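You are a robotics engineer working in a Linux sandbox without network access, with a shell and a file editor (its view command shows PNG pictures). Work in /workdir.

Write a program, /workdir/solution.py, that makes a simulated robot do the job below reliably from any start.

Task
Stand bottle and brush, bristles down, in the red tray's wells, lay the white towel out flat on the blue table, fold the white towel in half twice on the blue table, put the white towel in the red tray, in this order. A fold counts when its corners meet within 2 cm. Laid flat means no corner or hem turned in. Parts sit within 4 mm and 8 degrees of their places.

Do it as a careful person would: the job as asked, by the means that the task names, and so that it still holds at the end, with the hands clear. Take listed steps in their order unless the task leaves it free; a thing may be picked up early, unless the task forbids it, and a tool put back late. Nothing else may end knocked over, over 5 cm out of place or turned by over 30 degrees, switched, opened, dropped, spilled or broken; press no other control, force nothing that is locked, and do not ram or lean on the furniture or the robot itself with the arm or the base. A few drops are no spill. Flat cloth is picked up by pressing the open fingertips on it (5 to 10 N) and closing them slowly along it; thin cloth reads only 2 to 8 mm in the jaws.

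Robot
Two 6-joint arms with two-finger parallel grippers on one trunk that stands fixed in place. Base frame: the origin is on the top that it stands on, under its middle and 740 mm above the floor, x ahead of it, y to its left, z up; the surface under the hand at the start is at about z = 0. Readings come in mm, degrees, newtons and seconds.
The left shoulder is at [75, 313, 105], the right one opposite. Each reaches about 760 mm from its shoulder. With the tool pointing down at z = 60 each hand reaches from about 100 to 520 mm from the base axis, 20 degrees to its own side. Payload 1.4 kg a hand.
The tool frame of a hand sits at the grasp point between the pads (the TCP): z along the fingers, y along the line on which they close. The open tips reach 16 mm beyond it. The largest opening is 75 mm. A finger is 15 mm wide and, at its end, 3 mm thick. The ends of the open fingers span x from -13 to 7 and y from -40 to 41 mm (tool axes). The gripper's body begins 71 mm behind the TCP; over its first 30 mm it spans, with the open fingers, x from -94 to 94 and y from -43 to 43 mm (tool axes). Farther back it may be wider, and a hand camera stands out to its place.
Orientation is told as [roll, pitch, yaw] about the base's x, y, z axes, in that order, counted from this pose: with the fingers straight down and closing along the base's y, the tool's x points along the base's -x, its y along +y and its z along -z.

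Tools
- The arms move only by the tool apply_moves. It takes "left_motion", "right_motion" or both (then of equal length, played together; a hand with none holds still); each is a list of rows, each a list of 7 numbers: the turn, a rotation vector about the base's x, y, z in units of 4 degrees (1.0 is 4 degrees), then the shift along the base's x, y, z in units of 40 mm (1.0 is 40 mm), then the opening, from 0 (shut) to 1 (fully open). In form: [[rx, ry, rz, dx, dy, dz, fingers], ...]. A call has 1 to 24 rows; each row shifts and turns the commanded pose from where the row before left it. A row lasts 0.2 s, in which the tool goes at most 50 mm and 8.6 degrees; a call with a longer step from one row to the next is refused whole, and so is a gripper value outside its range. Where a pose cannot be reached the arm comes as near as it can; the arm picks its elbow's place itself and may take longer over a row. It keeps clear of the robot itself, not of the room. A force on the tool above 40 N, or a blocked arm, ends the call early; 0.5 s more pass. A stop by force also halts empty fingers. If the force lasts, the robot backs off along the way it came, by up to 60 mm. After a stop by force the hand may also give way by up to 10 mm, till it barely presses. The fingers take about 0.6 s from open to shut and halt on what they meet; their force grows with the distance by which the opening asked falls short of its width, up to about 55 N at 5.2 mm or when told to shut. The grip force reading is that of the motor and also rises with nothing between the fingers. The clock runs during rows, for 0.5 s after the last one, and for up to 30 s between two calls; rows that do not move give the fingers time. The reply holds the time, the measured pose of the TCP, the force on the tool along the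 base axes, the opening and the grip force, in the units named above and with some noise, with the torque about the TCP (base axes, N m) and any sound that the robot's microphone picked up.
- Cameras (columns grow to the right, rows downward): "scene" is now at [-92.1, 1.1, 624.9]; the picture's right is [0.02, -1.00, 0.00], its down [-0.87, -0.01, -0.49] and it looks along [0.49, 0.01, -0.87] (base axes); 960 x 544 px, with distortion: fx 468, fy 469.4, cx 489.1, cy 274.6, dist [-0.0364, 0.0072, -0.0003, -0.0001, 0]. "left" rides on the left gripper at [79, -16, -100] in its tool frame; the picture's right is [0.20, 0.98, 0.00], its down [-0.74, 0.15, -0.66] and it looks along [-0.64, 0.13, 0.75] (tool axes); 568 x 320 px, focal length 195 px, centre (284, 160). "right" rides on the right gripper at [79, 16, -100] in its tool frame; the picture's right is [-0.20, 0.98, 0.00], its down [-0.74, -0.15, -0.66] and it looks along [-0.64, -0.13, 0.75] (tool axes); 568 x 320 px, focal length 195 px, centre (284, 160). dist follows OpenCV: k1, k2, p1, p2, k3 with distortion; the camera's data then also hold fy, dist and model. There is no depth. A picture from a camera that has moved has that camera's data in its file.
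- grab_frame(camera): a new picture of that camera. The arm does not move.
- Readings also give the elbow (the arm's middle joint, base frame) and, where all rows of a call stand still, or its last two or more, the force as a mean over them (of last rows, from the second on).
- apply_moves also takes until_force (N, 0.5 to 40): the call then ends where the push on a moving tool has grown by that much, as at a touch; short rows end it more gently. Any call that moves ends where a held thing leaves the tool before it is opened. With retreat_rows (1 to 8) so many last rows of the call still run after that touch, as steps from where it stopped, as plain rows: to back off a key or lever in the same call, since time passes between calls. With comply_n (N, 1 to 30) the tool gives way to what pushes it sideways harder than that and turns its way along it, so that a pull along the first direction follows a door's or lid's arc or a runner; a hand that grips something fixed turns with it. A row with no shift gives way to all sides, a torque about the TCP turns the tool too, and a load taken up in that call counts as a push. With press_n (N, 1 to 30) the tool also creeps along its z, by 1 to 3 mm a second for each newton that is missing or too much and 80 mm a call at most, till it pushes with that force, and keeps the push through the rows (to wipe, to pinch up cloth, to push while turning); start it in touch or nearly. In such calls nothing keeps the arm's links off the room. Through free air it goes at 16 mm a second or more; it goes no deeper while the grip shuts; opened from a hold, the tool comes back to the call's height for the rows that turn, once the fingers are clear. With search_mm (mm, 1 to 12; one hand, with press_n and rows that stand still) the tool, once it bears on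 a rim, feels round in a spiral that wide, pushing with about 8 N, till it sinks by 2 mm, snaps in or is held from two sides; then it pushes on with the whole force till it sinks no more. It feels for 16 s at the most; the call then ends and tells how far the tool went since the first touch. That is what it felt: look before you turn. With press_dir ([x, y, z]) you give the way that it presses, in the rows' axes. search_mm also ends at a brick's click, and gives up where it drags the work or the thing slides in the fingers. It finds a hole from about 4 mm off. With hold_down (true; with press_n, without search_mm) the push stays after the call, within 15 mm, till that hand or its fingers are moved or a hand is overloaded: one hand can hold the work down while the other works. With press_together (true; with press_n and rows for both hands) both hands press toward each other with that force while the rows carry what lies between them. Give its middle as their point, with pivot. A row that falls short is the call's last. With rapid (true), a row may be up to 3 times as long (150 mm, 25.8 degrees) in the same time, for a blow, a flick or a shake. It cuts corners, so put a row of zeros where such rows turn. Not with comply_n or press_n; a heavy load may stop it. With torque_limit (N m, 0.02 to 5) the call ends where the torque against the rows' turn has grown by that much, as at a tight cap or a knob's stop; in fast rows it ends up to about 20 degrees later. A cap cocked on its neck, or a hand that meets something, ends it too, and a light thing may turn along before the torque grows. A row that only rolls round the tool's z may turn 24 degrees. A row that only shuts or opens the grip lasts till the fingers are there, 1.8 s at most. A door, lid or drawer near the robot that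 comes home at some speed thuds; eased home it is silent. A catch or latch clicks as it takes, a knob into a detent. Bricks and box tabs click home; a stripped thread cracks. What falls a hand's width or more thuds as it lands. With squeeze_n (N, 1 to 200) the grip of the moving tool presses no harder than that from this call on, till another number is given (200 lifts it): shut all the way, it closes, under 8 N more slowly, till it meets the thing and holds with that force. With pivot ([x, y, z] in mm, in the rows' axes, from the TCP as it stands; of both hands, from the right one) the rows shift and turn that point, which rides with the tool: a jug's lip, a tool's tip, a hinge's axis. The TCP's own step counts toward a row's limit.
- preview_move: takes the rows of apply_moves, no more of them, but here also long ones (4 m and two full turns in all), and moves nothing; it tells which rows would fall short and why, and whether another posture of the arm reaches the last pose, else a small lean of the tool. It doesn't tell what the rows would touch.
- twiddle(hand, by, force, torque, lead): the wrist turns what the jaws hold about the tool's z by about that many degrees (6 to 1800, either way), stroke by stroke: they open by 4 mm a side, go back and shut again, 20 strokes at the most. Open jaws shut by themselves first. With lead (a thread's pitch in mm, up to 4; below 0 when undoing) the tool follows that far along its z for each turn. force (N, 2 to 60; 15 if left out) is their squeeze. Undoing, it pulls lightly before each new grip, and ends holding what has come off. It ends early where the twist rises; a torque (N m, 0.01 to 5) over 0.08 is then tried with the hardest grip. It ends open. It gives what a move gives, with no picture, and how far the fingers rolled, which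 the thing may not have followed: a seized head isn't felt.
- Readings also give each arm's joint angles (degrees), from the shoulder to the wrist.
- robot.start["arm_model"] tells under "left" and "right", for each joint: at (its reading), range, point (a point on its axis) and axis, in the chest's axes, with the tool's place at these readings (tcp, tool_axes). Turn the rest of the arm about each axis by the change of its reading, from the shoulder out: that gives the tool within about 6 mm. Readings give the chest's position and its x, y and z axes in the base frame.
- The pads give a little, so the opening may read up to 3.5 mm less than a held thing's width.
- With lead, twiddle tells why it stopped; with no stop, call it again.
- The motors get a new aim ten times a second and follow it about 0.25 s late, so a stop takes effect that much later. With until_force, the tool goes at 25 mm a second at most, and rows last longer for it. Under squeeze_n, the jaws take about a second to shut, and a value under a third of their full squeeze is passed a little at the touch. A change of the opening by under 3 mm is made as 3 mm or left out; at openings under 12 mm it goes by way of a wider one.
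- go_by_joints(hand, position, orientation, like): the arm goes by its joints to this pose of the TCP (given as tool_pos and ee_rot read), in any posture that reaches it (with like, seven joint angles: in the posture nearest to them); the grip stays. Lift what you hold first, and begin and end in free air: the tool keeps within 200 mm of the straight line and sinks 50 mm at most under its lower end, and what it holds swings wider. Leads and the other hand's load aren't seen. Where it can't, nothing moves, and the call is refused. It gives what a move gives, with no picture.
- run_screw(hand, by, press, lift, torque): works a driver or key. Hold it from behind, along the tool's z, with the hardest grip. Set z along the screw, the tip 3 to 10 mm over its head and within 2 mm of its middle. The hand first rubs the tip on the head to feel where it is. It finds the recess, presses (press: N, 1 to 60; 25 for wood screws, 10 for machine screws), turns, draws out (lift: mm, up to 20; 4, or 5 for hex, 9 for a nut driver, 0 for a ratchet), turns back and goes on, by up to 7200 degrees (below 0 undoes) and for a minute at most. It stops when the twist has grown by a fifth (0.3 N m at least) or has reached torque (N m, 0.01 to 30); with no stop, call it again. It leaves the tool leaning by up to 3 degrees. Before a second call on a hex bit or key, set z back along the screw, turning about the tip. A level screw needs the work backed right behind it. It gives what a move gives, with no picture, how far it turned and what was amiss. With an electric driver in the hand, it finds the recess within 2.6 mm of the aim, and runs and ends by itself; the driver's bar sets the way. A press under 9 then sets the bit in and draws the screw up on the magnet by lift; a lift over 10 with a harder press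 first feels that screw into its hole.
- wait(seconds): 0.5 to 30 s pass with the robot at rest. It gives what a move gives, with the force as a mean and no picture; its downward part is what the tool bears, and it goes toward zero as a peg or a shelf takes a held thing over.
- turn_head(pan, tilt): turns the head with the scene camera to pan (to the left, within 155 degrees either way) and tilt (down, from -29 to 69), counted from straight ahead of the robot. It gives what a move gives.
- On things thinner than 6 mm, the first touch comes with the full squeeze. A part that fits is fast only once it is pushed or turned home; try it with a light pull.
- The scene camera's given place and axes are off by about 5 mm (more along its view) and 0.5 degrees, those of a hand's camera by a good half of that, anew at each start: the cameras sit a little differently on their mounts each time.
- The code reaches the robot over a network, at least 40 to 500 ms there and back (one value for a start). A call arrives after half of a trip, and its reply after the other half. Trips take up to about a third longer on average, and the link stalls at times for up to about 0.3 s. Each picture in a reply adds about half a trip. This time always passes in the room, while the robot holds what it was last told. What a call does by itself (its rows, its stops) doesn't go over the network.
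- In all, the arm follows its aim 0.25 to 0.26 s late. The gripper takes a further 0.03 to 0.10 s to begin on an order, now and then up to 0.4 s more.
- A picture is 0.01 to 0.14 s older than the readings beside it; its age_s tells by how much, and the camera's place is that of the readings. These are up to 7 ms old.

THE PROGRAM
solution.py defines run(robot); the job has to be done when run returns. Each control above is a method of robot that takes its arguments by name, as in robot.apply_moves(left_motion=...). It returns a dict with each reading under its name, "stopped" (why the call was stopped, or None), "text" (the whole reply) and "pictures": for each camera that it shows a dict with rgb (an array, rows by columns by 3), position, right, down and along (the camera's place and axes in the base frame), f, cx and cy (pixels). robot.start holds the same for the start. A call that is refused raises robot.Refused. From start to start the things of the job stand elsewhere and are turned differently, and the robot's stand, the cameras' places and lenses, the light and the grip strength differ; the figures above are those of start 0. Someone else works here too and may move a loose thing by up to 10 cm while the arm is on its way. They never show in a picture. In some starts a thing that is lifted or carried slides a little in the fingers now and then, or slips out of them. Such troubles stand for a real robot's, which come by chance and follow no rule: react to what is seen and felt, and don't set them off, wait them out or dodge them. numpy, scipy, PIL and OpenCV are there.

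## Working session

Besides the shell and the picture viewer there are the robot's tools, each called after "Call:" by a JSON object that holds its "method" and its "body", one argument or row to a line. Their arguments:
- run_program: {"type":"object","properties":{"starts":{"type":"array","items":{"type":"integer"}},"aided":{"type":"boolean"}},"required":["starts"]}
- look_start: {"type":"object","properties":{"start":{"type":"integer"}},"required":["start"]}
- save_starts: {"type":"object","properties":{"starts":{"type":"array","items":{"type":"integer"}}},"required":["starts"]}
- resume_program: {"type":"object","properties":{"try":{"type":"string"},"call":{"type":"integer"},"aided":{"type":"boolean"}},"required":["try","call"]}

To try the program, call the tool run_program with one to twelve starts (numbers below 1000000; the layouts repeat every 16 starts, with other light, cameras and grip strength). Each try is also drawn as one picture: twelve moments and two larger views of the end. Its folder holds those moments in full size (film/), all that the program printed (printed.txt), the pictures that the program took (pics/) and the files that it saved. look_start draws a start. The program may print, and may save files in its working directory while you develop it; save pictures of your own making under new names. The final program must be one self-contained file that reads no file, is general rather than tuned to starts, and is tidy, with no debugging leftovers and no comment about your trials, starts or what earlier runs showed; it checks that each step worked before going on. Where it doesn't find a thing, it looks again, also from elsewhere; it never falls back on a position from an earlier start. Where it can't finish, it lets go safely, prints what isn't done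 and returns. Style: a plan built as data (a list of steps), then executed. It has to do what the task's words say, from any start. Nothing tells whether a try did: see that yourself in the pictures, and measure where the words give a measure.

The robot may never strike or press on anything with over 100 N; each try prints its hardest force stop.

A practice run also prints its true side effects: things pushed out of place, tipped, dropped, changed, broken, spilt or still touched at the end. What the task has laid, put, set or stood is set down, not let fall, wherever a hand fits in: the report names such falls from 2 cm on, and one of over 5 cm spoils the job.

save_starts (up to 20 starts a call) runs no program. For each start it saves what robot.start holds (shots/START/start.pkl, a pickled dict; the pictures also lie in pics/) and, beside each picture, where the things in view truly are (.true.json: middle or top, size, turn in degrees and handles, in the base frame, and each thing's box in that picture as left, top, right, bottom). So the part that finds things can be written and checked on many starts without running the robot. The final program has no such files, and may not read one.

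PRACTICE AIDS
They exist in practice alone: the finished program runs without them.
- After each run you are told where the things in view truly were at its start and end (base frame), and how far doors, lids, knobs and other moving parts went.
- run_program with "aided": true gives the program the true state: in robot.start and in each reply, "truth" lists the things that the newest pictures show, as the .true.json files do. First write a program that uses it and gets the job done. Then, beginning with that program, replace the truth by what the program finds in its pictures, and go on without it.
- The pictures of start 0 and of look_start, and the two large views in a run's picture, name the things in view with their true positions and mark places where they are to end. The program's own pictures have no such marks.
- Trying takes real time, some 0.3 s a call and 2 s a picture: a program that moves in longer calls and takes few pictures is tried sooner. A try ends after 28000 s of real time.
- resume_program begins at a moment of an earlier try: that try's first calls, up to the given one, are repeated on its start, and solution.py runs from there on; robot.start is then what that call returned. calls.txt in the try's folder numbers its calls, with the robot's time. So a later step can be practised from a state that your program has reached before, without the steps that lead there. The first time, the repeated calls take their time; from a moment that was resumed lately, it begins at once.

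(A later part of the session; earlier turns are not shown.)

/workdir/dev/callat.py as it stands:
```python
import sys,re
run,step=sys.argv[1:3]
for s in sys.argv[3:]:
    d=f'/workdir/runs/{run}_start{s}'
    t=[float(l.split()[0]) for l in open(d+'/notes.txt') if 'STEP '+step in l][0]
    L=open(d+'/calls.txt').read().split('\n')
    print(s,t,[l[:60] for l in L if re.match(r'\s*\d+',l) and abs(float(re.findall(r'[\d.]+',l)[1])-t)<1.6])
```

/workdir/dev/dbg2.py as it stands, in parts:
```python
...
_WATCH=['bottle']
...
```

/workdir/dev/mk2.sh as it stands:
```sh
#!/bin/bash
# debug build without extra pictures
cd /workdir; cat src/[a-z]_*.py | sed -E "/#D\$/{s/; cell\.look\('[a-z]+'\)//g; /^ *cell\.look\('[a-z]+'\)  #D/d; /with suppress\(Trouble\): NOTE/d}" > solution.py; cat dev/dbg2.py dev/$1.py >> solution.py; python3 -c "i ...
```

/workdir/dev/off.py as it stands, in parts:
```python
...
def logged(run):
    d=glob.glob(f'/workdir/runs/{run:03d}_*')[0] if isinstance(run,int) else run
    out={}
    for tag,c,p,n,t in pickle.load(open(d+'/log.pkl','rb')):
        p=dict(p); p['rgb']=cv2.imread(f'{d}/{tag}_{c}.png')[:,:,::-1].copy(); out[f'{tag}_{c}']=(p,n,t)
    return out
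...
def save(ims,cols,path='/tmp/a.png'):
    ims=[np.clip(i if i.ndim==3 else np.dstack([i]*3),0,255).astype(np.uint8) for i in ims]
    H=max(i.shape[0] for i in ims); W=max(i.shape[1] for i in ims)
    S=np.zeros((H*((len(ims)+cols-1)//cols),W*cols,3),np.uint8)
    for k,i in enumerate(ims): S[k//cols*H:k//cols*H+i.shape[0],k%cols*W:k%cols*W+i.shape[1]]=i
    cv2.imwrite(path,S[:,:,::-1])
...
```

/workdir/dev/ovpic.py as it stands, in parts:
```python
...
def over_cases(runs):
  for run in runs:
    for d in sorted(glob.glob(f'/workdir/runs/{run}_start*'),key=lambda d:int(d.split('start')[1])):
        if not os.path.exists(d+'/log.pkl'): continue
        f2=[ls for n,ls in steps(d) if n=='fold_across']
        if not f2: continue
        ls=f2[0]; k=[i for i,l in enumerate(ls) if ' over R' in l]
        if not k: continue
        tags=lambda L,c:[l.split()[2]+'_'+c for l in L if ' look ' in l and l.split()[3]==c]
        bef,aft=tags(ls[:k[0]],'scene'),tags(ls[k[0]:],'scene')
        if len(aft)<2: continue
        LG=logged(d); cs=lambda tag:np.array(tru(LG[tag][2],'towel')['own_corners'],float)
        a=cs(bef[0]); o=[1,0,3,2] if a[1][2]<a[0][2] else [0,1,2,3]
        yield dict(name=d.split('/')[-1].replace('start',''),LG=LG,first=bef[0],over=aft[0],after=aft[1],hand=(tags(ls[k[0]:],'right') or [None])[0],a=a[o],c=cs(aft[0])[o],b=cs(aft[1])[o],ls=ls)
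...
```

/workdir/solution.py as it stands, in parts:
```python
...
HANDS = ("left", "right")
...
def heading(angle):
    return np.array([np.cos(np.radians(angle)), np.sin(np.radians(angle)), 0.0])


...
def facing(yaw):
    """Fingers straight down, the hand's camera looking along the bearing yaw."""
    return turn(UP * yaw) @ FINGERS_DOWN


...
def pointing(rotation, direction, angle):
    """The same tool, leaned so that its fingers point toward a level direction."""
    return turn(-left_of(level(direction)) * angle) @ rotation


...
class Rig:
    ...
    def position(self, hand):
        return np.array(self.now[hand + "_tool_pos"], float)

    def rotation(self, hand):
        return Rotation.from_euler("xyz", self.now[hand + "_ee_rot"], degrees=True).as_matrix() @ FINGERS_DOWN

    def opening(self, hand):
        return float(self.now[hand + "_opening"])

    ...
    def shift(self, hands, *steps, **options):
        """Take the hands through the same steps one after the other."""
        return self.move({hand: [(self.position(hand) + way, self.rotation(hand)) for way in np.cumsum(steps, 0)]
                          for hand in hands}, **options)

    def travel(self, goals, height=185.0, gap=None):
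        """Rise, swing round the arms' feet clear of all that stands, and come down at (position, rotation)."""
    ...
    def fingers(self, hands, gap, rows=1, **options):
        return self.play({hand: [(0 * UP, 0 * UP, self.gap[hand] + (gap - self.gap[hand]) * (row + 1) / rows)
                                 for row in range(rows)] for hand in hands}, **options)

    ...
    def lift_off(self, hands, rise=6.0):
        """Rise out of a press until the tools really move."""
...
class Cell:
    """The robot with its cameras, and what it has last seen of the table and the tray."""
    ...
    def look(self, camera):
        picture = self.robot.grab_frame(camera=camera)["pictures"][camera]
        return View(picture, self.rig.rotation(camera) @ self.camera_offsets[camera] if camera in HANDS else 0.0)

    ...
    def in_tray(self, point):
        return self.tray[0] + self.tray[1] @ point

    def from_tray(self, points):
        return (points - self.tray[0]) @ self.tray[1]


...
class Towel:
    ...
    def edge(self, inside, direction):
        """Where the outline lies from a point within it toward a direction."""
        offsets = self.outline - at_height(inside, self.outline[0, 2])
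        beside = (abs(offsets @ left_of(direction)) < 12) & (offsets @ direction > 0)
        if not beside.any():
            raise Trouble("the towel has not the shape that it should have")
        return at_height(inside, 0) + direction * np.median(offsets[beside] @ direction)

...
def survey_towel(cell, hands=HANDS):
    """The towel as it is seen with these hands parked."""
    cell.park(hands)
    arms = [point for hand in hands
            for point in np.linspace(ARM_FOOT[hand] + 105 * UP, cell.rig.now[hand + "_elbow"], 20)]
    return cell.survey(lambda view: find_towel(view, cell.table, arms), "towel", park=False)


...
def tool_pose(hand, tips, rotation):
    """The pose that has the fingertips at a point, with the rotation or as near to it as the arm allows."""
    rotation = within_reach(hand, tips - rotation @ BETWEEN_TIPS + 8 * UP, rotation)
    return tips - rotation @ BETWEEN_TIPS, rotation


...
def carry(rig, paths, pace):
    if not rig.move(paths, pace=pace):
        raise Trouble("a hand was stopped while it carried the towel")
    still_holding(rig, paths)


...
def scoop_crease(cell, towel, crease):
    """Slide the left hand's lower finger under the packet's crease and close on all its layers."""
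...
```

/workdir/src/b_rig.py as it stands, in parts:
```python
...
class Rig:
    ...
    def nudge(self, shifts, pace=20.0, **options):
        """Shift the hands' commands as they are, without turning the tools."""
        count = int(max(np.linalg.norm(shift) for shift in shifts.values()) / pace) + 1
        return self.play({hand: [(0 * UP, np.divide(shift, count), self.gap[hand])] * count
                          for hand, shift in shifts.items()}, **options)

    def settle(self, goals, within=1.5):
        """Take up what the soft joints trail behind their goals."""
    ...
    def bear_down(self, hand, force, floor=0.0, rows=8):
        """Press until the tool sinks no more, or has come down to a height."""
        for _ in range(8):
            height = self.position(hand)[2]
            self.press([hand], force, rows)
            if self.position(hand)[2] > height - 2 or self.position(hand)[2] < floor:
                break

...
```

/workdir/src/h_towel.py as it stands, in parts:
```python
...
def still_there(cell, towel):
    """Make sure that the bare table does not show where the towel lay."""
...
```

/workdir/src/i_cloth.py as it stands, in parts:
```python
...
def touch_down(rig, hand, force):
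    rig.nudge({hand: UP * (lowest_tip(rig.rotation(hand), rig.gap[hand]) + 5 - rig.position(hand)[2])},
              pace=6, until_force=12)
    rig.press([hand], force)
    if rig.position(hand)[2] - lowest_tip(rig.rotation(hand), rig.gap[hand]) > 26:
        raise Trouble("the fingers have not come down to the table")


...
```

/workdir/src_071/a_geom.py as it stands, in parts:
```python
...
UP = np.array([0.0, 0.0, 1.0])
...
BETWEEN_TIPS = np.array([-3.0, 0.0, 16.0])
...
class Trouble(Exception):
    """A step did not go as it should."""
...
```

```bash
cd /workdir; python3 dev/callat.py 071 stow_towel 140 141 142 143 144 145 146 147 148 149 150 151; grep -n "tray_shift" src/*.py; sed -n '/STEP stow/,$p' runs/071_start145/notes.txt | cut -c1-200; awk '$1>380' runs/071_start145/trace.txt | tail -24 | cut -c1-220
```

```text
140 387.0 ['228 387.0 s apply_moves', '229 387.3 s grab_frame', '230 387.9 s grab_frame']
141 313.9 ['215 313.9 s apply_moves', '216 314.0 s grab_frame', '217 314.2 s grab_frame']
142 384.1 ['256 384.1 s apply_moves', '257 384.2 s grab_frame', '258 384.5 s grab_frame']
143 403.8 ['253 403.8 s apply_moves', '254 403.9 s grab_frame', '255 404.3 s grab_frame']
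144 398.1 ['224 398.1 s apply_moves', '225 398.5 s grab_frame', '226 399.2 s grab_frame']
145 459.9 ['265 459.9 s apply_moves', '266 460.3 s grab_frame', '267 460.9 s grab_frame']
146 626.0 ['315 626.0 s apply_moves', '316 626.5 s grab_frame', '317 627.5 s grab_frame']
147 382.1 ['231 382.1 s apply_moves', '232 382.3 s grab_frame', '233 382.8 s grab_frame']
148 585.5 ['350 585.5 s apply_moves', '351 585.7 s grab_frame', '352 586.1 s grab_frame']
149 446.0 ['251 446.0 s apply_moves', '252 446.4 s grab_frame', '253 447.2 s grab_frame']
150 333.6 ['215 333.6 s apply_moves', '216 333.8 s grab_frame', '217 334.1 s grab_frame']
151 357.8 ['207 357.8 s apply_moves', '208 358.1 s grab_frame', '209 358.6 s grab_frame']
src/f_cell.py:13:        self.tray_shift = np.zeros(3)
src/g_parts.py:321:    cell.tray_shift = at_height(rig.position("left") - cell.in_tray(part.well), 0)
src/g_parts.py:322:    NOTE('tray shift', cell.tray_shift)  #D
src/i_cloth.py:382:    rig.travel({"left": tool_pose("left", crease + cell.tray_shift + [0, -10, 80], facing(0))}, gap=44)
src/i_cloth.py:402:        return [(cell.in_tray([0, y, z]) + cell.tray_shift, pointing(facing(0), heading(-90), tilt))
 459.9 STEP stow_towel
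 459.9 look 051 scene  [[328, -448, 9], [332, -446, 3], [327, -448, 25], [317, -457, 12]] top 37.0 open 0.28
 471.4 look 052 scene  [[328, -448, 9], [332, -446, 3], [327, -448, 25], [317, -457, 12]] top 37.0 open 0.27
 471.4 still there 0.0
 487.3 under L [271.0, -272.8, 53.3] [-65.0, -0.4, -1.2] F[-2.7, 6.0, 2.8] o54.4 g0.1 
 494.1 crease L [269.4, -271.3, 53.3] [-62.9, 0.7, -0.8] F[-0.5, 0.3, -2.0] o9.2 g53.2 
 502.1 raised L [269.4, 114.4, 146.4] [-31.0, -0.7, -0.3] F[2.2, -2.2, 0.2] o8.6 g50.0 
 505.5 look 053 scene  [[316, 71, 14], [319, 58, 7], [323, 84, 27], [304, 73, 20]] top 60.0 open 0.25
 505.5 more 0.0
 507.1 look 054 scene  [[316, 71, 13], [319, 58, 7], [323, 85, 27], [304, 74, 20]] top 57.0 open 0.25
 507.1 more 0.0
 508.7 stowed L [265.7, 241.2, 45.5] [0.1, 0.0, 0.0] F[0.8, 0.1, 1.7] o8.2 g47.8 
 512.2 CHECK put the towel in the tray
 516.8 look 055 scene  [[316, 71, 13], [319, 58, 7], [323, 85, 27], [304, 73, 19]] top 45.0 open 0.27
 516.8 in tray [ -72.2 -138.3    5. ] [100.8  93.7   5. ]
 516.8 STEP end
 470.4 L [272.3, -235.6, 62.7] [-63.8, -0.3, -1.0] o54.4 rows 35   [[328, -447, 9], [332, -446, 3], [327, -448, 25], [317, -457, 12]] top 37.0
 471.4 L [271.4, -237.2, 56.4] [-63.9, -0.3, -1.0] o54.4 rows 1   [[328, -448, 9], [332, -446, 3], [327, -448, 25], [317, -457, 12]] top 37.0
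 473.5 L [273.1, -240.8, 47.4] [-65.4, -1.2, -1.0] o54.3 rows 4 {'until_force': 12}  [[328, -448, 9], [332, -446, 3], [327, -448, 25], [316, -457, 12]] top 36.0
 475.8 L [274.2, -243.4, 46.3] [-66.6, -1.6, -1.0] o54.2 rows 7 {'press_n': 4, 'press_dir': [0, 0, -1]}  [[328, -448, 9], [332, -447, 3], [327, -448, 25], [316, -457, 12]] top 37.0
 476.8 L [274.0, -243.6, 47.1] [-66.7, -1.6, -1.0] o54.2 rows 1   [[328, -448, 9], [332, -447, 3], [327, -448, 25], [316, -457, 12]] top 37.0
 477.9 L [273.4, -242.3, 46.1] [-66.1, -1.2, -1.0] o54.2 rows 1   [[328, -448, 9], [332, -447, 3], [327, -448, 25], [316, -457, 12]] top 37.0
 478.9 L [272.7, -240.1, 46.9] [-65.2, -0.7, -0.9] o54.3 rows 1   [[328, -448, 9], [332, -447, 3], [327, -448, 25], [316, -457, 12]] top 36.0
 479.9 L [271.6, -237.5, 47.1] [-64.0, 0.1, -0.8] o54.4 rows 1   [[328, -448, 9], [332, -446, 3], [327, -448, 25], [316, -457, 12]] top 36.0
 480.9 L [269.9, -235.4, 47.3] [-62.9, 0.8, -0.8] o54.4 rows 1   [[328, -448, 9], [332, -446, 3], [327, -448, 25], [316, -457, 12]] top 36.0
 482.4 L [269.9, -255.6, 60.8] [-63.9, 0.0, -1.1] o54.4 rows 3   [[328, -448, 9], [332, -447, 3], [327, -448, 25], [316, -457, 12]] top 41.0
 484.0 L [270.2, -256.9, 54.1] [-63.8, 0.1, -1.1] o54.4 rows 4 {'press_n': 2, 'press_dir': [0, 0, -1]}  [[328, -448, 9], [332, -447, 3], [327, -448, 25], [316, -457, 12]] top 39.0
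 485.7 L [271.3, -259.5, 52.4] [-64.7, -0.4, -1.1] o54.4 rows 4 {'press_n': 2, 'press_dir': [0, 0, -1]}  [[327, -449, 9], [332, -448, 3], [326, -450, 25], [316, -459, 12]] top 39.0
 487.3 L [271.0, -272.8, 53.3] [-65.0, -0.4, -1.2] o54.4 rows 4   [[326, -452, 9], [331, -450, 3], [325, -452, 25], [315, -461, 12]] top 44.0
 491.0 L [270.4, -273.0, 41.0] [-64.0, -0.1, -0.8] o9.2 rows 12   [[325, -457, 9], [330, -456, 3], [324, -457, 24], [313, -466, 12]] top 37.0
 492.0 L [269.9, -272.0, 40.4] [-63.6, 0.2, -0.8] o9.2 rows 1   [[325, -457, 9], [330, -456, 3], [324, -457, 24], [313, -466, 12]] top 35.0
 493.0 L [269.1, -270.9, 44.6] [-62.8, 0.7, -0.8] o9.2 rows 1   [[325, -457, 9], [330, -456, 3], [326, -455, 24], [313, -466, 12]] top 38.0
 494.1 L [269.4, -271.3, 53.3] [-62.9, 0.7, -0.8] o9.2 rows 1   [[325, -457, 9], [330, -456, 3], [326, -454, 24], [313, -466, 12]] top 46.0
 502.1 L [269.4, 114.4, 146.4] [-31.0, -0.7, -0.3] o8.6 rows 32   [[319, -24, 9], [324, -23, 3], [322, -20, 24], [307, -29, 13]] top 146.0 tray [265.0, 200.0]
 505.5 L [266.8, 241.3, 50.4] [-1.8, -0.1, 0.1] o8.2 rows 13   [[316, 71, 14], [319, 58, 7], [323, 84, 27], [304, 73, 20]] top 61.0 tray [265.0, 200.0]
 507.1 L [265.9, 241.0, 45.5] [0.1, 0.0, 0.0] o8.2 rows 1   [[316, 71, 13], [319, 58, 7], [323, 85, 27], [304, 74, 20]] top 57.0 tray [265.0, 200.0]
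 508.7 L [265.7, 241.2, 45.5] [0.1, 0.0, 0.0] o8.2 rows 1   [[316, 71, 13], [319, 58, 7], [323, 85, 27], [304, 74, 20]] top 56.0 tray [265.0, 200.0]
 510.0 L [266.3, 245.1, 45.3] [1.3, -0.2, 0.1] o36.2 rows 1   [[316, 71, 13], [319, 58, 7], [323, 85, 27], [304, 73, 19]] top 46.0 tray [265.0, 200.0]
 512.2 L [260.5, 237.4, 128.2] [1.8, 1.5, 0.0] o36.2 rows 7   [[316, 71, 13], [319, 58, 7], [323, 85, 27], [304, 73, 19]] top 45.0 tray [265.0, 200.0]
 516.8 L [51.6, 645.3, 195.8] [0.7, -13.6, 92.4] o36.2 rows 19   [[316, 71, 13], [319, 58, 7], [323, 85, 27], [304, 73, 19]] top 45.0
```

```bash
cd /workdir; cat > dev/p15.py <<'E'

def _corners(rig):
    t=rig.now.get('truth'); t=t if isinstance(t,list) else t['things']
    t=[x for x in t if 'towel' in x['name']][0]
    return np.array(t['own_corners'],float),t['top_z']
_VARS={
 'A': [(-80,135,30),(-60,126,30),(-40,117,30),(-20,108,30),(-7,97,25),(7,86,20),(20,75,15),(31,60,8),(42,46,0)],
 'B': [(-80,135,30),(-55,134,30),(-25,132,30),(-7,129,28),(12,125,25),(22,105,18),(32,85,12),(37,65,6),(42,46,0)],
 'C': [(-80,135,10),(-55,134,5),(-25,132,0),(-7,129,0),(12,125,0),(22,105,0),(32,85,0),(37,65,0),(42,46,0)],
}
def run(robot):
    pics=robot.start.setdefault('pictures',{})
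    for h in HANDS:
        if h not in pics: pics[h]=robot.grab_frame(camera=h)['pictures'][h]
    cell=Cell(robot); _WATCH[0]='towel'
    rig, towel = cell.rig, survey_towel(cell)
    c=np.array([x for x in cell.truth if 'towel' in x['name']][0]['own_corners'],float); o=[1,0,3,2] if c[1,2]<c[0,2] else [0,1,2,3]
    first=c[o]-c[o[0]]; print('first',first[1:,:2].astype(int).tolist())
    def rec(tag):
        c,top=_corners(rig); c=c[o]; d=c-c[0]-first
        print(tag,np.round(d[1:,:2]).astype(int).tolist(),'tail',np.round(cell.from_tray(c[0])[:2]).astype(int).tolist(),'z',np.round(c[:,2]).astype(int).tolist(),'o',rig.opening('left'))
    crease = towel.edge((sum(towel.near.values()) + sum(towel.far.values())) / 4, towel.left)
    scoop_crease(cell, towel, crease)
    rig.lift_off(["left"]); rec('grip')
    def poses(*stations):
        return [(cell.in_tray([0, y, z]) + cell.tray_shift, pointing(facing(0), heading(-90), tilt)) for y, z, tilt in stations]
    lifted = rig.position("left") + [0, 25, 28], pointing(rig.rotation("left"), heading(90), 13)
    carry(rig, {"left": [lifted] + poses((-250, 85, 35), (-180, 125, 30))}, 14); rec('pre')
    rig.travel({'right':tool_pose('right',cell.in_tray([130,-250,120]),pointing(facing(100),heading(100),10))})
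    for st in _VARS[NAME]:
        carry(rig, {"left": poses(st)}, 14); rec(str(st)); cell.look('scene'); cell.look('right')
    rig.fingers(["left"], 36)
    rig.shift(["left"], [0, -10, 90], pace=15); rec('end'); cell.look('scene'); cell.look('right')
E
cat > dev/mkv.sh <<'E'
cd /workdir; bash dev/mk2.sh $1 >/dev/null; echo "NAME='$2'" >> solution.py; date
E
bash dev/mkv.sh p15 A
```

```text
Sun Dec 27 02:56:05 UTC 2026
```

Call:
{"method": "resume_program", "body": {
  "try": "071_start145",
  "call": 265,
  "aided": true
}}

```text
start 145: the program ran to its end; ended at 540 s after 56 calls; force stops 0; side effects: none; picture: runs/074_start145/film.png
truly, at the start (base frame, mm): green spotter bottle middle [452.0, 267.0, 62.0], turned 42.0 degrees; tamping brush middle [479.0, 104.0, 53.0], turned 165.0 degrees; white towel middle [327.0, -183.0, 9.0], its own corners [[318.0, -276.0, 9.0], [557.0, -104.0, 18.0], [245.0, -23.0, 3.0], [141.0, -293.0, 3.0]], 67% lying open; blue table top [265.0, 10.0, 0.0], turned -90.0 degrees; red tray top [265.0, 168.0, 4.0], turned 90.0 degrees; red tray middle [265.0, 200.0, 18.0], turned 90.0 degrees; red carpet disc middle [291.0, -570.0, 24.0], turned 90.0 degrees; blue carpet disc middle [237.0, -570.0, 24.0], turned 90.0 degrees; disc stand middle [210.0, -570.0, 9.0], turned 90.0 degrees; green carpet disc middle [183.0, -570.0, 24.0], turned 90.0 degrees; clear press plate middle [255.0, 830.0, 20.0], turned 90.0 degrees; clear press plate middle [165.0, 830.0, 20.0], turned 90.0 degrees; plate board middle [165.0, 830.0, 9.0], turned 90.0 degrees; collecting vial middle [300.0, -665.0, 28.0], turned 90.0 degrees; yellow carpet disc middle [129.0, -570.0, 24.0], turned 90.0 degrees; clear press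 plate middle [75.0, 830.0, 20.0], turned 90.0 degrees
truly, at the end (base frame, mm): green spotter bottle middle [220.0, 331.0, 66.0], turned -1.0 degrees; tamping brush middle [311.0, 332.0, 57.0], turned -90.0 degrees; white towel middle [252.0, 148.0, 16.0], its own corners [[313.0, 42.0, 32.0], [318.0, 41.0, 25.0], [324.0, 61.0, 30.0], [304.0, 50.0, 29.0]], 27% lying open; blue table top [265.0, 10.0, 0.0], turned -90.0 degrees; red tray top [265.0, 168.0, 4.0], turned 90.0 degrees; red tray middle [265.0, 200.0, 18.0], turned 90.0 degrees
first [[-4, -2], [-15, -11], [-5, -2]]
grip [[-1, 1], [-1, 3], [4, 7]] tail [63, -659] z [3, 9, 13, 24] o 7.2
pre [[0, 1], [2, 9], [5, 13]] tail [56, -333] z [3, 9, 14, 25] o 6.7
(-80, 135, 30) [[0, 1], [3, 15], [7, 19]] tail [65, -245] z [3, 9, 15, 24] o 6.8
(-60, 126, 30) [[-1, 1], [3, 18], [6, 20]] tail [65, -230] z [3, 9, 15, 26] o 6.8
(-40, 117, 30) [[-1, 0], [2, 19], [7, 19]] tail [63, -210] z [3, 9, 19, 39] o 6.8
(-20, 108, 30) [[0, 11], [2, 28], [12, 25]] tail [56, -155] z [54, 60, 61, 55] o 6.7
(-7, 97, 25) [[0, 8], [2, 24], [11, 25]] tail [56, -158] z [52, 59, 61, 56] o 6.7
(7, 86, 20) [[-1, 6], [1, 21], [11, 20]] tail [57, -154] z [46, 52, 54, 50] o 6.7
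(20, 75, 15) [[-1, 7], [1, 19], [11, 19]] tail [56, -150] z [37, 44, 46, 44] o 6.6
(31, 60, 8) [[-1, 5], [1, 17], [10, 19]] tail [57, -149] z [30, 37, 39, 38] o 6.6
(42, 46, 0) [[-1, 3], [1, 20], [11, 23]] tail [57, -149] z [26, 33, 30, 30] o 6.6
end [[-1, 3], [1, 20], [11, 22]] tail [57, -149] z [25, 32, 29, 30] o 35.6
```

```bash
cd /workdir; cat runs/074_start145/trace.txt | head -20 | cut -c1-200; ls runs/074_start145; python3 - <<'E'
exec(open('/workdir/dev/off.py').read())
LG=logged('/workdir/runs/074_start145')
ims=[cv2.resize(p['rgb'],None,fx=.8,fy=.8) for k,(p,n,t) in LG.items() if 'right' in k]
save(ims,4)
E
```

```text
 472.0 L [272.9, -236.5, 63.6] [-64.0, 0.0, -0.8] o54.4 rows 35   [[328, -448, 9], [332, -446, 3], [327, -448, 25], [317, -457, 12]] top 37.0
 473.1 L [271.2, -236.4, 55.8] [-64.0, 0.0, -0.8] o54.4 rows 1   [[328, -448, 9], [332, -446, 3], [327, -448, 24], [317, -457, 12]] top 37.0
 475.2 L [272.8, -240.0, 46.9] [-65.5, -0.7, -0.8] o54.3 rows 4 {'until_force': 12}  [[328, -448, 9], [332, -446, 3], [327, -447, 24], [316, -457, 12]] top 37.0
 477.5 L [273.7, -242.6, 46.2] [-66.8, -1.6, -1.0] o54.3 rows 7 {'press_n': 4, 'press_dir': [0, 0, -1]}  [[328, -448, 9], [332, -446, 3], [327, -448, 24], [316, -457, 12]] top 37.0
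 478.5 L [273.4, -241.9, 45.7] [-66.5, -1.3, -1.0] o54.2 rows 1   [[328, -448, 9], [332, -446, 3], [327, -448, 24], [316, -457, 12]] top 37.0
 479.6 L [273.1, -241.5, 46.5] [-66.3, -1.2, -0.9] o54.3 rows 1   [[328, -448, 9], [332, -446, 3], [327, -448, 24], [316, -457, 12]] top 36.0
 480.6 L [272.0, -239.2, 46.8] [-65.3, -0.5, -0.9] o54.3 rows 1   [[328, -448, 9], [332, -446, 3], [327, -448, 24], [316, -457, 12]] top 36.0
 481.6 L [270.6, -237.0, 47.2] [-64.2, 0.2, -0.8] o54.4 rows 1   [[328, -448, 9], [332, -446, 3], [327, -448, 24], [316, -457, 12]] top 36.0
 483.0 L [268.5, -254.3, 54.5] [-63.8, 0.0, -1.0] o54.4 rows 3   [[328, -448, 9], [332, -446, 3], [327, -448, 24], [316, -457, 12]] top 37.0
 484.6 L [269.4, -256.7, 52.3] [-64.5, -0.2, -0.9] o54.4 rows 4 {'press_n': 2, 'press_dir': [0, 0, -1]}  [[328, -449, 9], [332, -447, 3], [327, -448, 24], [316, -458, 12]] top 38.0
 486.3 L [270.1, -258.5, 50.9] [-65.1, -0.6, -0.9] o54.3 rows 4 {'press_n': 2, 'press_dir': [0, 0, -1]}  [[327, -452, 9], [331, -450, 3], [326, -451, 24], [315, -461, 12]] top 37.0
 487.9 L [270.8, -271.8, 51.6] [-65.5, -0.7, -1.1] o54.4 rows 4   [[322, -467, 9], [326, -466, 3], [321, -467, 24], [310, -476, 12]] top 38.0
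 496.2 L [269.2, -271.4, 38.5] [-64.2, 0.2, -0.9] o7.3 rows 12   [[321, -470, 9], [326, -469, 3], [323, -468, 24], [309, -479, 12]] top 35.0
 497.2 L [268.7, -270.6, 38.4] [-63.9, 0.4, -0.9] o7.3 rows 1   [[321, -470, 9], [326, -469, 3], [323, -468, 23], [309, -479, 12]] top 36.0
 498.3 L [267.8, -269.3, 42.0] [-62.7, 1.0, -0.9] o7.2 rows 1   [[321, -470, 9], [326, -469, 3], [324, -466, 23], [309, -479, 12]] top 37.0
 499.3 L [267.5, -268.5, 50.3] [-62.6, 1.1, -0.9] o7.2 rows 1   [[321, -470, 9], [326, -469, 3], [325, -464, 24], [310, -477, 13]] top 40.0
 504.7 L [258.7, 5.3, 130.3] [-30.4, 0.2, -0.5] o6.7 rows 23   [[313, -144, 9], [317, -143, 3], [317, -132, 25], [304, -145, 14]] top 122.0 tray [265.0, 200.0]
 513.1 R [386.9, -63.8, 147.4] [-4.1, -14.1, 100.1] o22.1 rows 33   [[313, -135, 9], [318, -134, 3], [318, -123, 25], [304, -137, 14]] top 121.0 tray [265.0, 200.0]
 515.6 L [269.1, 101.9, 143.9] [-31.6, -2.1, -0.1] o6.8 rows 8   [[322, -56, 9], [326, -55, 3], [328, -38, 24], [314, -51, 15]] top 137.0 tray [265.0, 200.0]
 518.0 L [259.6, 128.8, 126.7] [-30.3, -0.4, 0.1] o6.8 rows 3   [[321, -41, 9], [326, -40, 3], [327, -22, 26], [314, -33, 15]] top 120.0 tray [265.0, 200.0]
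000_scene.png
001_scene.png
002_scene.png
003_right.png
004_scene.png
005_right.png
006_scene.png
007_right.png
008_scene.png
009_right.png
010_scene.png
011_right.png
012_scene.png
013_right.png
014_scene.png
015_right.png
016_scene.png
017_right.png
018_scene.png
019_right.png
020_scene.png
021_right.png
calls.txt
film
film.png
log.pkl
notes.txt
pics
printed.txt
solution.py
trace.txt
```

View /tmp/a.png

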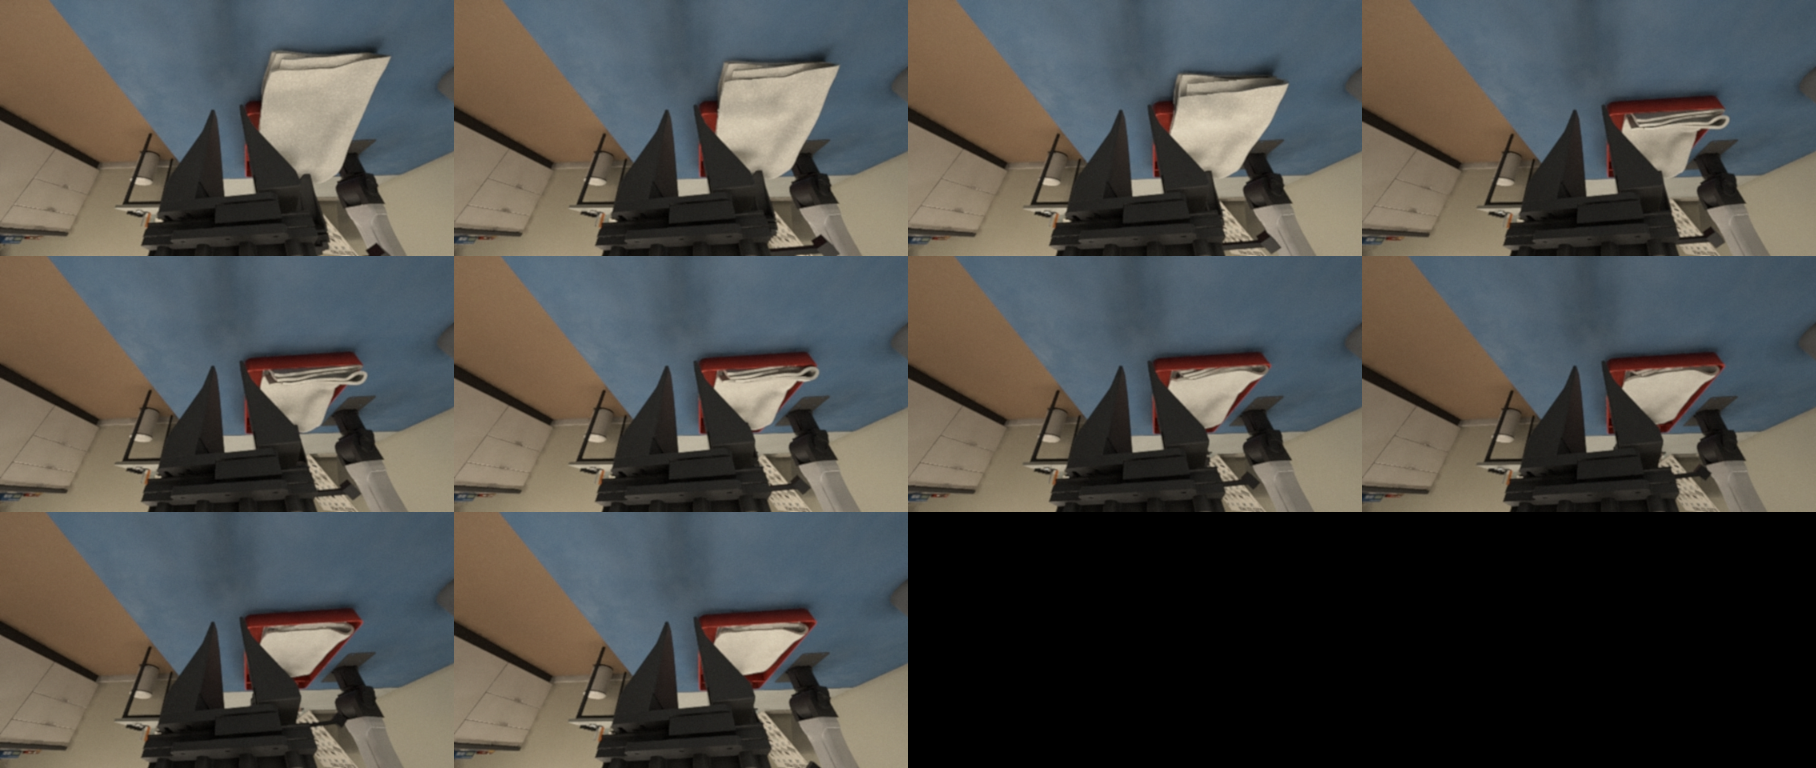

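```bash
cd /workdir; for s in src_028 src_036 src_047; do echo "== $s"; grep -h -A22 "def stow_towel" $s/*.py | sed -n '5,20p'; done; cat > dev/scoop.py <<'E'
import sys,re,glob,ast,numpy as np
for run in sys.argv[1:]:
  for d in sorted(glob.glob(f'/workdir/runs/{run}_start*'),key=lambda d:int(d.split('start')[1])):
    try: notes=open(d+'/notes.txt').read().split('\n'); tr=open(d+'/trace.txt').read().split('\n')
    except FileNotFoundError: continue
    t0=[float(l.split()[0]) for l in notes if 'STEP stow' in l] or [0]
    R=[]
    for l in tr:
        m=re.search(r'(\[\[.*\]\]) top (\S+)',l)
        if not m or float(l.split()[0])<t0[0] or ' L ' not in l: continue
        R.append((np.array(ast.literal_eval(m.group(1)),float),np.array(ast.literal_eval(re.search(r'L (\[[^]]*\])',l).group(1))),float(re.search(r' o(\S+)',l).group(1)),l))
    k=[i for i,r in enumerate(R) if r[2]<20]; f=[i for i,r in enumerate(R) if 'press_n' in r[3]]
    if not k or not f: continue
    k=k[0]; f=f[0]; c0=R[0][0]; o=[1,0,3,2] if c0[1,2]<c0[0,2] else [0,1,2,3]
    e=R[min(len(R)-1,[i for i,r in enumerate(R) if i>k and r[2]>20][0])][0][o] if any(r[2]>20 for r in R[k:]) else R[-1][0][o]
    dd=(e-e[0]-(c0[o]-c0[o[0]]))[1:,:2].astype(int).tolist()
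    print(run,d.split('start')[1].rjust(3),'floor',R[f][1][2],'dz',' '.join(f"{r[1][2]-R[f][1][2]:.0f}" for r in R[k-4:k+1]),'push',f"{(R[k-1][0]-c0)[:,1].mean():.0f} {(R[k][0]-c0)[:,1].mean():.0f}",'depth',f"{R[k][1][1]-R[k][0][:,1].mean():.0f}",'o',R[k][2],dd)
E
python3 dev/scoop.py 071 073 052 051
```

```text
== src_028
    inward = -towel.left
    crease = towel.edge((sum(towel.near.values()) + sum(towel.far.values())) / 4, towel.left)
    rotation = pointing(facing(bearing(towel.ahead)), inward, tilt)
    hover = crease - 25 * inward + 25 * UP - rotation @ (BETWEEN_TIPS + [0, gap / 2, 0])
    rig.travel({"left": (hover, rotation)}, gap=gap)
    rig.settle({"left": hover}, 2.5)
    cell.look('left')
    touch_down(rig, "left", 4)
    rig.nudge({"left": 37 * inward}, pace=7.5, press_n=4, press_dir=[0, 0, -1])
    SHOW('under', ['left']); cell.look('left')
    for gap in (40, 26):
        rig.fingers(["left"], gap)
        rig.nudge({"left": -4 * UP})
    rig.fingers(["left"], 0, rows=2)
    rig.lift_off(["left"])
    SHOW('crease', ['left']); cell.look('left')
== src_036
    crease = towel.edge((sum(towel.near.values()) + sum(towel.far.values())) / 4, towel.left)
    rotation = pointing(facing(bearing(towel.ahead)), inward, 63)
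    hover = crease - 25 * inward + 25 * UP - rotation @ (BETWEEN_TIPS + [0, gap / 2, 0])
    rig.travel({"left": (hover, rotation)}, gap=gap)
    rig.settle({"left": hover}, 2.5)
    still_there(cell, towel)
    touch_down(rig, "left", 4)
    rig.lift_off(["left"], 2)
    rig.nudge({"left": 22 * inward}, pace=7.5)
    rig.press(["left"], 2, rows=4)
    rig.nudge({"left": 15 * inward + 2 * UP}, pace=5)
    SHOW('under', ['left'])
    rig.play({"left": [(0 * UP, -1.2 * UP * (20 < opening < 46), opening) for opening in (*range(gap - 4, 20, -4), 14, 7, 0, 0)]})
    rig.lift_off(["left"])
    SHOW('crease', ['left'])
    still_holding(rig, ["left"])
== src_047
    if cell.from_tray(crease)[1] < -320:
        scoop_crease(cell, towel, crease)
    else:
        nip_crease(cell, crease)
    rig.lift_off(["left"])
    SHOW('crease', ['left'])
    still_holding(rig, ["left"])

    def poses(*stations):
        return [(cell.in_tray([0, y, z]) + cell.tray_shift, pointing(facing(0), heading(-90), tilt))
                for y, z, tilt in stations if y > min(cell.from_tray(crease)[1], 10)]

    lifted = rig.position("left") + [0, 25, 28], pointing(rig.rotation("left"), heading(90), 13)
    top = (135, 120)[VAR[0] % 2]; NOTE('top', top)
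    carry(rig, {"left": [lifted] + poses((-250, top - 50, 35), (-180, top - 10, 30), (-80, top, 30))}, 14)
    carry(rig, {"left": poses((-20, 0.8 * top, 30), (20, 0.3 * top + 35, 15), (42, 46, 0))}, 14)
071 140 floor 46.7 dz 1 1 1 2 -10 push 0 4 depth 194 o 7.3 [[-1, -1], [2, 3], [11, 10]]
071 141 floor 42.6 dz 1 1 2 2 -9 push 0 3 depth 190 o 8.6 [[-1, -5], [5, 3], [6, -1]]
071 142 floor 51.3 dz 1 1 1 2 -10 push 0 0 depth 197 o 8.1 [[0, -3], [0, 2], [2, -1]]
071 143 floor 36.0 dz 3 12 1 2 -4 push -0 0 depth 182 o 8.0 [[-1, 1], [0, 6], [6, 4]]
071 144 floor 40.6 dz 1 2 1 2 -10 push 0 0 depth 195 o 7.7 [[-1, -3], [3, 4], [4, 0]]
071 145 floor 46.3 dz 14 8 6 7 -5 push -4 -10 depth 186 o 9.2 [[1, 14], [0, 26], [9, 29]]
071 146 floor 32.3 dz 1 12 1 2 -6 push 0 0 depth 200 o 8.2 [[-6, -4], [-4, -2], [-1, -1]]
071 147 floor 54.6 dz 1 1 2 2 1 push 0 4 depth 202 o 6.5 [[1, -3], [10, 6], [11, 5]]
071 148 floor 45.7 dz 1 1 1 2 -10 push -0 0 depth 194 o 9.1 [[1, 0], [1, 6], [8, 7]]
071 149 floor 44.8 dz 1 1 1 1 -10 push 0 0 depth 201 o 7.7 [[-2, 0], [3, 3], [7, 4]]
071 150 floor 38.8 dz 1 1 1 2 -11 push 0 1 depth 191 o 9.0 [[-3, -2], [-2, 1], [1, -3]]
071 151 floor 43.8 dz 1 1 1 1 -10 push 0 2 depth 187 o 8.4 [[1, -1], [5, 4], [3, 0]]
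073 152 floor 30.6 dz 25 25 5 0 -5 push -0 -5 depth 143 o 4.5 [[179, 12], [552, 213], [311, 437]]
073 153 floor 24.0 dz 1 13 1 2 -2 push 0 0 depth 194 o 8.6 [[-34, -81], [-38, -70], [33, -43]]
073 154 floor 35.3 dz 1 1 1 1 -10 push 0 2 depth 188 o 7.8 [[-117, -79], [-85, -71], [-5, 11]]
073 155 floor 46.4 dz 1 2 2 2 -12 push 0 0 depth 203 o 7.6 [[-163, -80], [-148, -86], [57, -30]]
073 156 floor 45.7 dz 1 2 1 2 -10 push 0 0 depth 187 o 8.5 [[28, -40], [9, -47], [28, -109]]
073 157 floor 43.4 dz 1 2 1 2 -8 push 0 1 depth 188 o 8.4 [[-123, -79], [-147, -38], [34, 18]]
073 158 floor 51.4 dz 2 1 1 2 -9 push 0 0 depth 190 o 8.4 [[-24, -31], [-34, -17], [5, 7]]
073 159 floor 35.4 dz 1 11 2 1 -4 push 0 0 depth 189 o 8.4 [[-111, -67], [-165, -56], [66, 27]]
073 160 floor 41.6 dz 1 6 1 1 -8 push 0 1 depth 192 o 8.1 [[-112, -86], [-126, -59], [4, 5]]
073 161 floor 44.8 dz 1 1 1 1 -10 push -0 -1 depth 190 o 8.6 [[1, -4], [-2, -4], [3, -56]]
073 162 floor 31.6 dz 1 3 1 1 -9 push 0 0 depth 195 o 8.6 [[-46, -30], [-44, -21], [-4, -6]]
073 163 floor 55.2 dz 1 1 1 2 -11 push 0 0 depth 197 o 8.2 [[-50, -36], [-33, -23], [34, 22]]
051 201 floor 24.3 dz 6 21 10 11 6 push -3 -3 depth 196 o 0.0 [[-1, 0], [-1, 0], [1, 1]]
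051 202 floor 35.6 dz 1 12 1 3 -3 push 0 0 depth 194 o 7.4 [[-1, -5], [5, -1], [3, -6]]
051 203 floor 48.3 dz 1 2 1 2 -11 push 0 1 depth 182 o 8.7 [[-3, -3], [4, -1], [5, 1]]
051 207 floor 35.2 dz 4 11 1 2 -4 push 0 0 depth 198 o 8.6 [[-2, -1], [-2, 1], [6, 3]]
```

```bash
cd /workdir; python3 - <<'E'
import re
s=open('src/i_cloth.py').read()
old=s[s.index("    hover = crease - 25 * inward"):s.index("    rig.nudge({\"left\": 15 * inward + 2 * UP}")]
new='''    hover = crease - 42 * inward + 25 * UP - rotation @ (BETWEEN_TIPS + [0, gap / 2, 0])
    rig.travel({"left": (hover, rotation)}, gap=gap)
    rig.settle({"left": hover}, 2.5)
    still_there(cell, towel)
    touch_down(rig, "left", 4)
    floor = rig.position("left")[2]
    rig.lift_off(["left"], 2)
    for way in (17, 22):
        rig.nudge({"left": way * inward}, pace=7.5)
        rig.bear_down("left", 2, floor + 2.5, rows=4)
    if rig.position("left")[2] > floor + 4.5:
        raise Trouble("the finger has not come down beside the crease")
'''
open('src/i_cloth.py','w').write(s.replace(old,new))
s=open('dev/p15.py').read()
s=s.replace("; cell.look('scene'); cell.look('right')\n    rig.fingers","\n    rig.fingers").replace("    rig.travel({'right':tool_pose('right',cell.in_tray([130,-250,120]),pointing(facing(100),heading(100),10))})\n","")
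open('dev/p15.py','w').write(s)
E
bash dev/mkv.sh p15 A; python3 dev/f2data.py 071 073 050 052 | cut -c1-170
```

```text
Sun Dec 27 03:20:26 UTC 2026Traceback (most recent call last):
  File "/workdir/dev/f2data.py", line 27, in <module>
    C=list(cases(sys.argv[1:]))
  File "/workdir/dev/f2data.py", line 16, in cases
    S=steps(d); f2=[ls for n,ls in S if n=='fold_across']
  File "/workdir/dev/f2data.py", line 8, in steps
    for l in open(d+'/notes.txt'):
             ~~~~^^^^^^^^^^^^^^^^
FileNotFoundError: [Errno 2] No such file or directory: '/workdir/runs/050_start200/notes.txt'
```

Call:
{"method": "resume_program", "body": {
  "try": "071_start145",
  "call": 265,
  "aided": true
}}

```text
start 145: the program ran to its end; ended at 517 s after 35 calls; force stops 0; side effects: none; picture: runs/075_start145/film.png
truly, at the start (base frame, mm): green spotter bottle middle [452.0, 267.0, 62.0], turned 42.0 degrees; tamping brush middle [479.0, 104.0, 53.0], turned 165.0 degrees; white towel middle [327.0, -183.0, 9.0], its own corners [[318.0, -276.0, 9.0], [557.0, -104.0, 18.0], [245.0, -23.0, 3.0], [141.0, -293.0, 3.0]], 67% lying open; blue table top [265.0, 10.0, 0.0], turned -90.0 degrees; red tray top [265.0, 168.0, 4.0], turned 90.0 degrees; red tray middle [265.0, 200.0, 18.0], turned 90.0 degrees; red carpet disc middle [291.0, -570.0, 24.0], turned 90.0 degrees; blue carpet disc middle [237.0, -570.0, 24.0], turned 90.0 degrees; disc stand middle [210.0, -570.0, 9.0], turned 90.0 degrees; green carpet disc middle [183.0, -570.0, 24.0], turned 90.0 degrees; clear press plate middle [255.0, 830.0, 20.0], turned 90.0 degrees; clear press plate middle [165.0, 830.0, 20.0], turned 90.0 degrees; plate board middle [165.0, 830.0, 9.0],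 turned 90.0 degrees; collecting vial middle [300.0, -665.0, 28.0], turned 90.0 degrees; yellow carpet disc middle [129.0, -570.0, 24.0], turned 90.0 degrees; clear press plate middle [75.0, 830.0, 20.0], turned 90.0 degrees
truly, at the end (base frame, mm): green spotter bottle middle [220.0, 331.0, 66.0], turned -1.0 degrees; tamping brush middle [311.0, 332.0, 57.0], turned -90.0 degrees; white towel middle [250.0, 177.0, 17.0], its own corners [[311.0, 70.0, 13.0], [314.0, 68.0, 7.0], [318.0, 75.0, 27.0], [300.0, 67.0, 18.0]], 28% lying open; blue table top [265.0, 10.0, 0.0], turned -90.0 degrees; red tray top [265.0, 168.0, 4.0], turned 90.0 degrees; red tray middle [265.0, 200.0, 18.0], turned 90.0 degrees; white extractor lid middle [65.0, -745.0, 21.0], turned 90.0 degrees; leaflet middle [-109.0, -870.0, 133.0], turned 90.0 degrees; collecting vial middle [196.0, -665.0, 28.0], turned 90.0 degrees; residue extractor middle [222.0, -860.0, 46.0], turned 90.0 degrees; collecting vial middle [248.0, -665.0, 28.0], turned 90.0 degrees; green carpet disc middle [183.0, -570.0, 24.0], turned 90.0 degrees; disc stand middle [210.0, -570.0, 9.0], turned 90.0 degrees; blue carpet disc middle [237.0, -570.0, 24.0], turned 90.0 degrees; collecting vial middle [300.0, -665.0, 28.0], turned 90.0 degrees; red carpet disc middle [291.0, -570.0, 24.0], turned 90.0 degrees
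first [[-4, -2], [-15, -11], [-5, -2]]
grip [[0, 1], [-1, 2], [0, 2]] tail [65, -645] z [3, 9, 13, 24] o 9.0
pre [[-1, 1], [-1, 2], [1, 2]] tail [55, -301] z [3, 9, 13, 24] o 8.9
(-80, 135, 30) [[0, 1], [-1, 2], [3, -3]] tail [62, -212] z [3, 9, 10, 23] o 8.9
(-60, 126, 30) [[-1, -2], [-1, 5], [3, -2]] tail [63, -196] z [3, 9, 12, 28] o 8.9
(-40, 117, 30) [[2, 0], [2, 6], [9, 7]] tail [60, -177] z [22, 36, 41, 57] o 8.9
(-20, 108, 30) [[1, 2], [-1, 4], [7, 6]] tail [53, -149] z [28, 36, 47, 54] o 8.9
(-7, 97, 25) [[0, 2], [0, 7], [8, 5]] tail [54, -149] z [21, 30, 40, 43] o 8.9
(7, 86, 20) [[1, 2], [2, 8], [9, 6]] tail [54, -146] z [7, 13, 22, 29] o 8.9
(20, 75, 15) [[1, 2], [1, 7], [9, 6]] tail [55, -134] z [7, 13, 18, 27] o 8.9
(31, 60, 8) [[1, 3], [1, 9], [9, 7]] tail [54, -126] z [7, 13, 18, 27] o 8.9
(42, 46, 0) [[1, 4], [1, 11], [9, 9]] tail [53, -122] z [7, 13, 18, 27] o 8.9
end [[1, 4], [1, 10], [9, 9]] tail [53, -122] z [7, 13, 18, 27] o 35.9
```

```bash
cd /workdir; python3 dev/scoop.py 075;  cat runs/075_start145/trace.txt | head -18 | cut -c1-200
```

```text
075 145 floor 44.9 dz 1 1 1 1 -12 push -7 -8 depth 185 o 9.0 [[1, 4], [1, 10], [9, 8]]
 472.2 L [272.4, -218.9, 62.1] [-63.9, -0.1, -1.0] o54.4 rows 35   [[328, -448, 9], [332, -446, 3], [327, -448, 25], [317, -457, 12]] top 37.0 tray [265.0, 200.0]
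 473.2 L [272.2, -219.9, 56.6] [-63.9, -0.1, -1.0] o54.4 rows 1   [[328, -448, 9], [332, -446, 3], [327, -448, 25], [317, -457, 12]] top 37.0 tray [265.0, 200.0]
 475.4 L [273.4, -221.4, 45.5] [-64.9, -0.5, -1.0] o54.4 rows 4 {'until_force': 12}  [[328, -448, 9], [332, -446, 3], [327, -448, 25], [317, -457, 12]] top 37.0 tray [265.0, 200.0]
 477.6 L [274.3, -223.2, 44.9] [-66.0, -0.8, -1.2] o54.3 rows 7 {'press_n': 4, 'press_dir': [0, 0, -1]}  [[328, -448, 9], [332, -446, 3], [327, -448, 25], [317, -457, 12]] top 37.0 tray [265.0, 200.0]
 478.7 L [274.0, -223.1, 45.7] [-66.0, -0.9, -1.2] o54.3 rows 1   [[328, -448, 9], [332, -446, 3], [327, -448, 25], [317, -457, 12]] top 37.0 tray [265.0, 200.0]
 479.7 L [274.0, -223.0, 46.2] [-66.0, -0.9, -1.2] o54.3 rows 1   [[328, -448, 9], [332, -446, 3], [327, -448, 25], [317, -457, 12]] top 37.0 tray [265.0, 200.0]
 481.2 L [274.5, -233.9, 46.1] [-64.4, -0.3, -0.5] o54.4 rows 3   [[328, -448, 9], [332, -446, 3], [327, -448, 25], [317, -457, 12]] top 37.0
 482.8 L [274.2, -234.9, 45.7] [-64.7, -0.3, -0.6] o54.3 rows 4 {'press_n': 2, 'press_dir': [0, 0, -1]}  [[328, -448, 9], [332, -446, 3], [327, -448, 25], [317, -457, 12]] top 37.0
 484.2 L [279.6, -255.4, 46.1] [-64.9, -0.6, -0.1] o54.4 rows 3   [[328, -448, 9], [332, -446, 3], [327, -448, 25], [316, -457, 12]] top 36.0
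 485.9 L [278.7, -256.3, 45.9] [-65.1, -0.6, -0.1] o54.4 rows 4 {'press_n': 2, 'press_dir': [0, 0, -1]}  [[328, -448, 9], [332, -446, 3], [327, -448, 25], [316, -457, 12]] top 36.0
 487.5 L [280.7, -269.0, 45.9] [-65.0, -0.7, 0.1] o54.4 rows 4   [[324, -455, 9], [329, -453, 3], [323, -455, 25], [312, -464, 12]] top 35.0
 491.5 L [271.7, -273.5, 32.9] [-64.2, 0.1, -0.7] o9.0 rows 12   [[323, -456, 9], [328, -455, 3], [322, -457, 24], [312, -465, 12]] top 36.0
 492.6 L [271.4, -273.6, 33.8] [-64.0, 0.2, -0.7] o9.0 rows 1   [[323, -456, 9], [328, -455, 3], [322, -457, 24], [312, -465, 12]] top 36.0
 493.7 L [269.7, -271.7, 37.5] [-63.0, 0.9, -0.7] o9.0 rows 1   [[323, -456, 9], [328, -455, 3], [323, -456, 24], [312, -465, 12]] top 39.0
 494.7 L [269.4, -271.2, 42.1] [-62.5, 1.1, -0.7] o9.0 rows 1   [[324, -456, 9], [328, -455, 3], [323, -455, 24], [312, -464, 13]] top 43.0
 500.2 L [258.8, 4.7, 132.5] [-31.4, 0.5, -0.6] o8.9 rows 23   [[311, -112, 9], [316, -111, 3], [312, -111, 24], [300, -120, 13]] top 145.0 tray [265.0, 200.0]
 502.6 L [266.9, 106.8, 140.8] [-30.4, -1.3, 0.0] o8.9 rows 8   [[319, -23, 9], [323, -22, 3], [321, -27, 23], [307, -31, 10]] top 154.0 tray [265.0, 200.0]
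 503.8 L [261.5, 129.8, 126.4] [-29.9, -0.2, -0.1] o8.9 rows 2   [[319, -10, 9], [324, -6, 3], [322, -10, 28], [308, -12, 12]] top 141.0 tray [265.0, 200.0]
```

```bash
cd /workdir; bash dev/mkv.sh p15 B
```

```text
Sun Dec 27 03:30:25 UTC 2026
```

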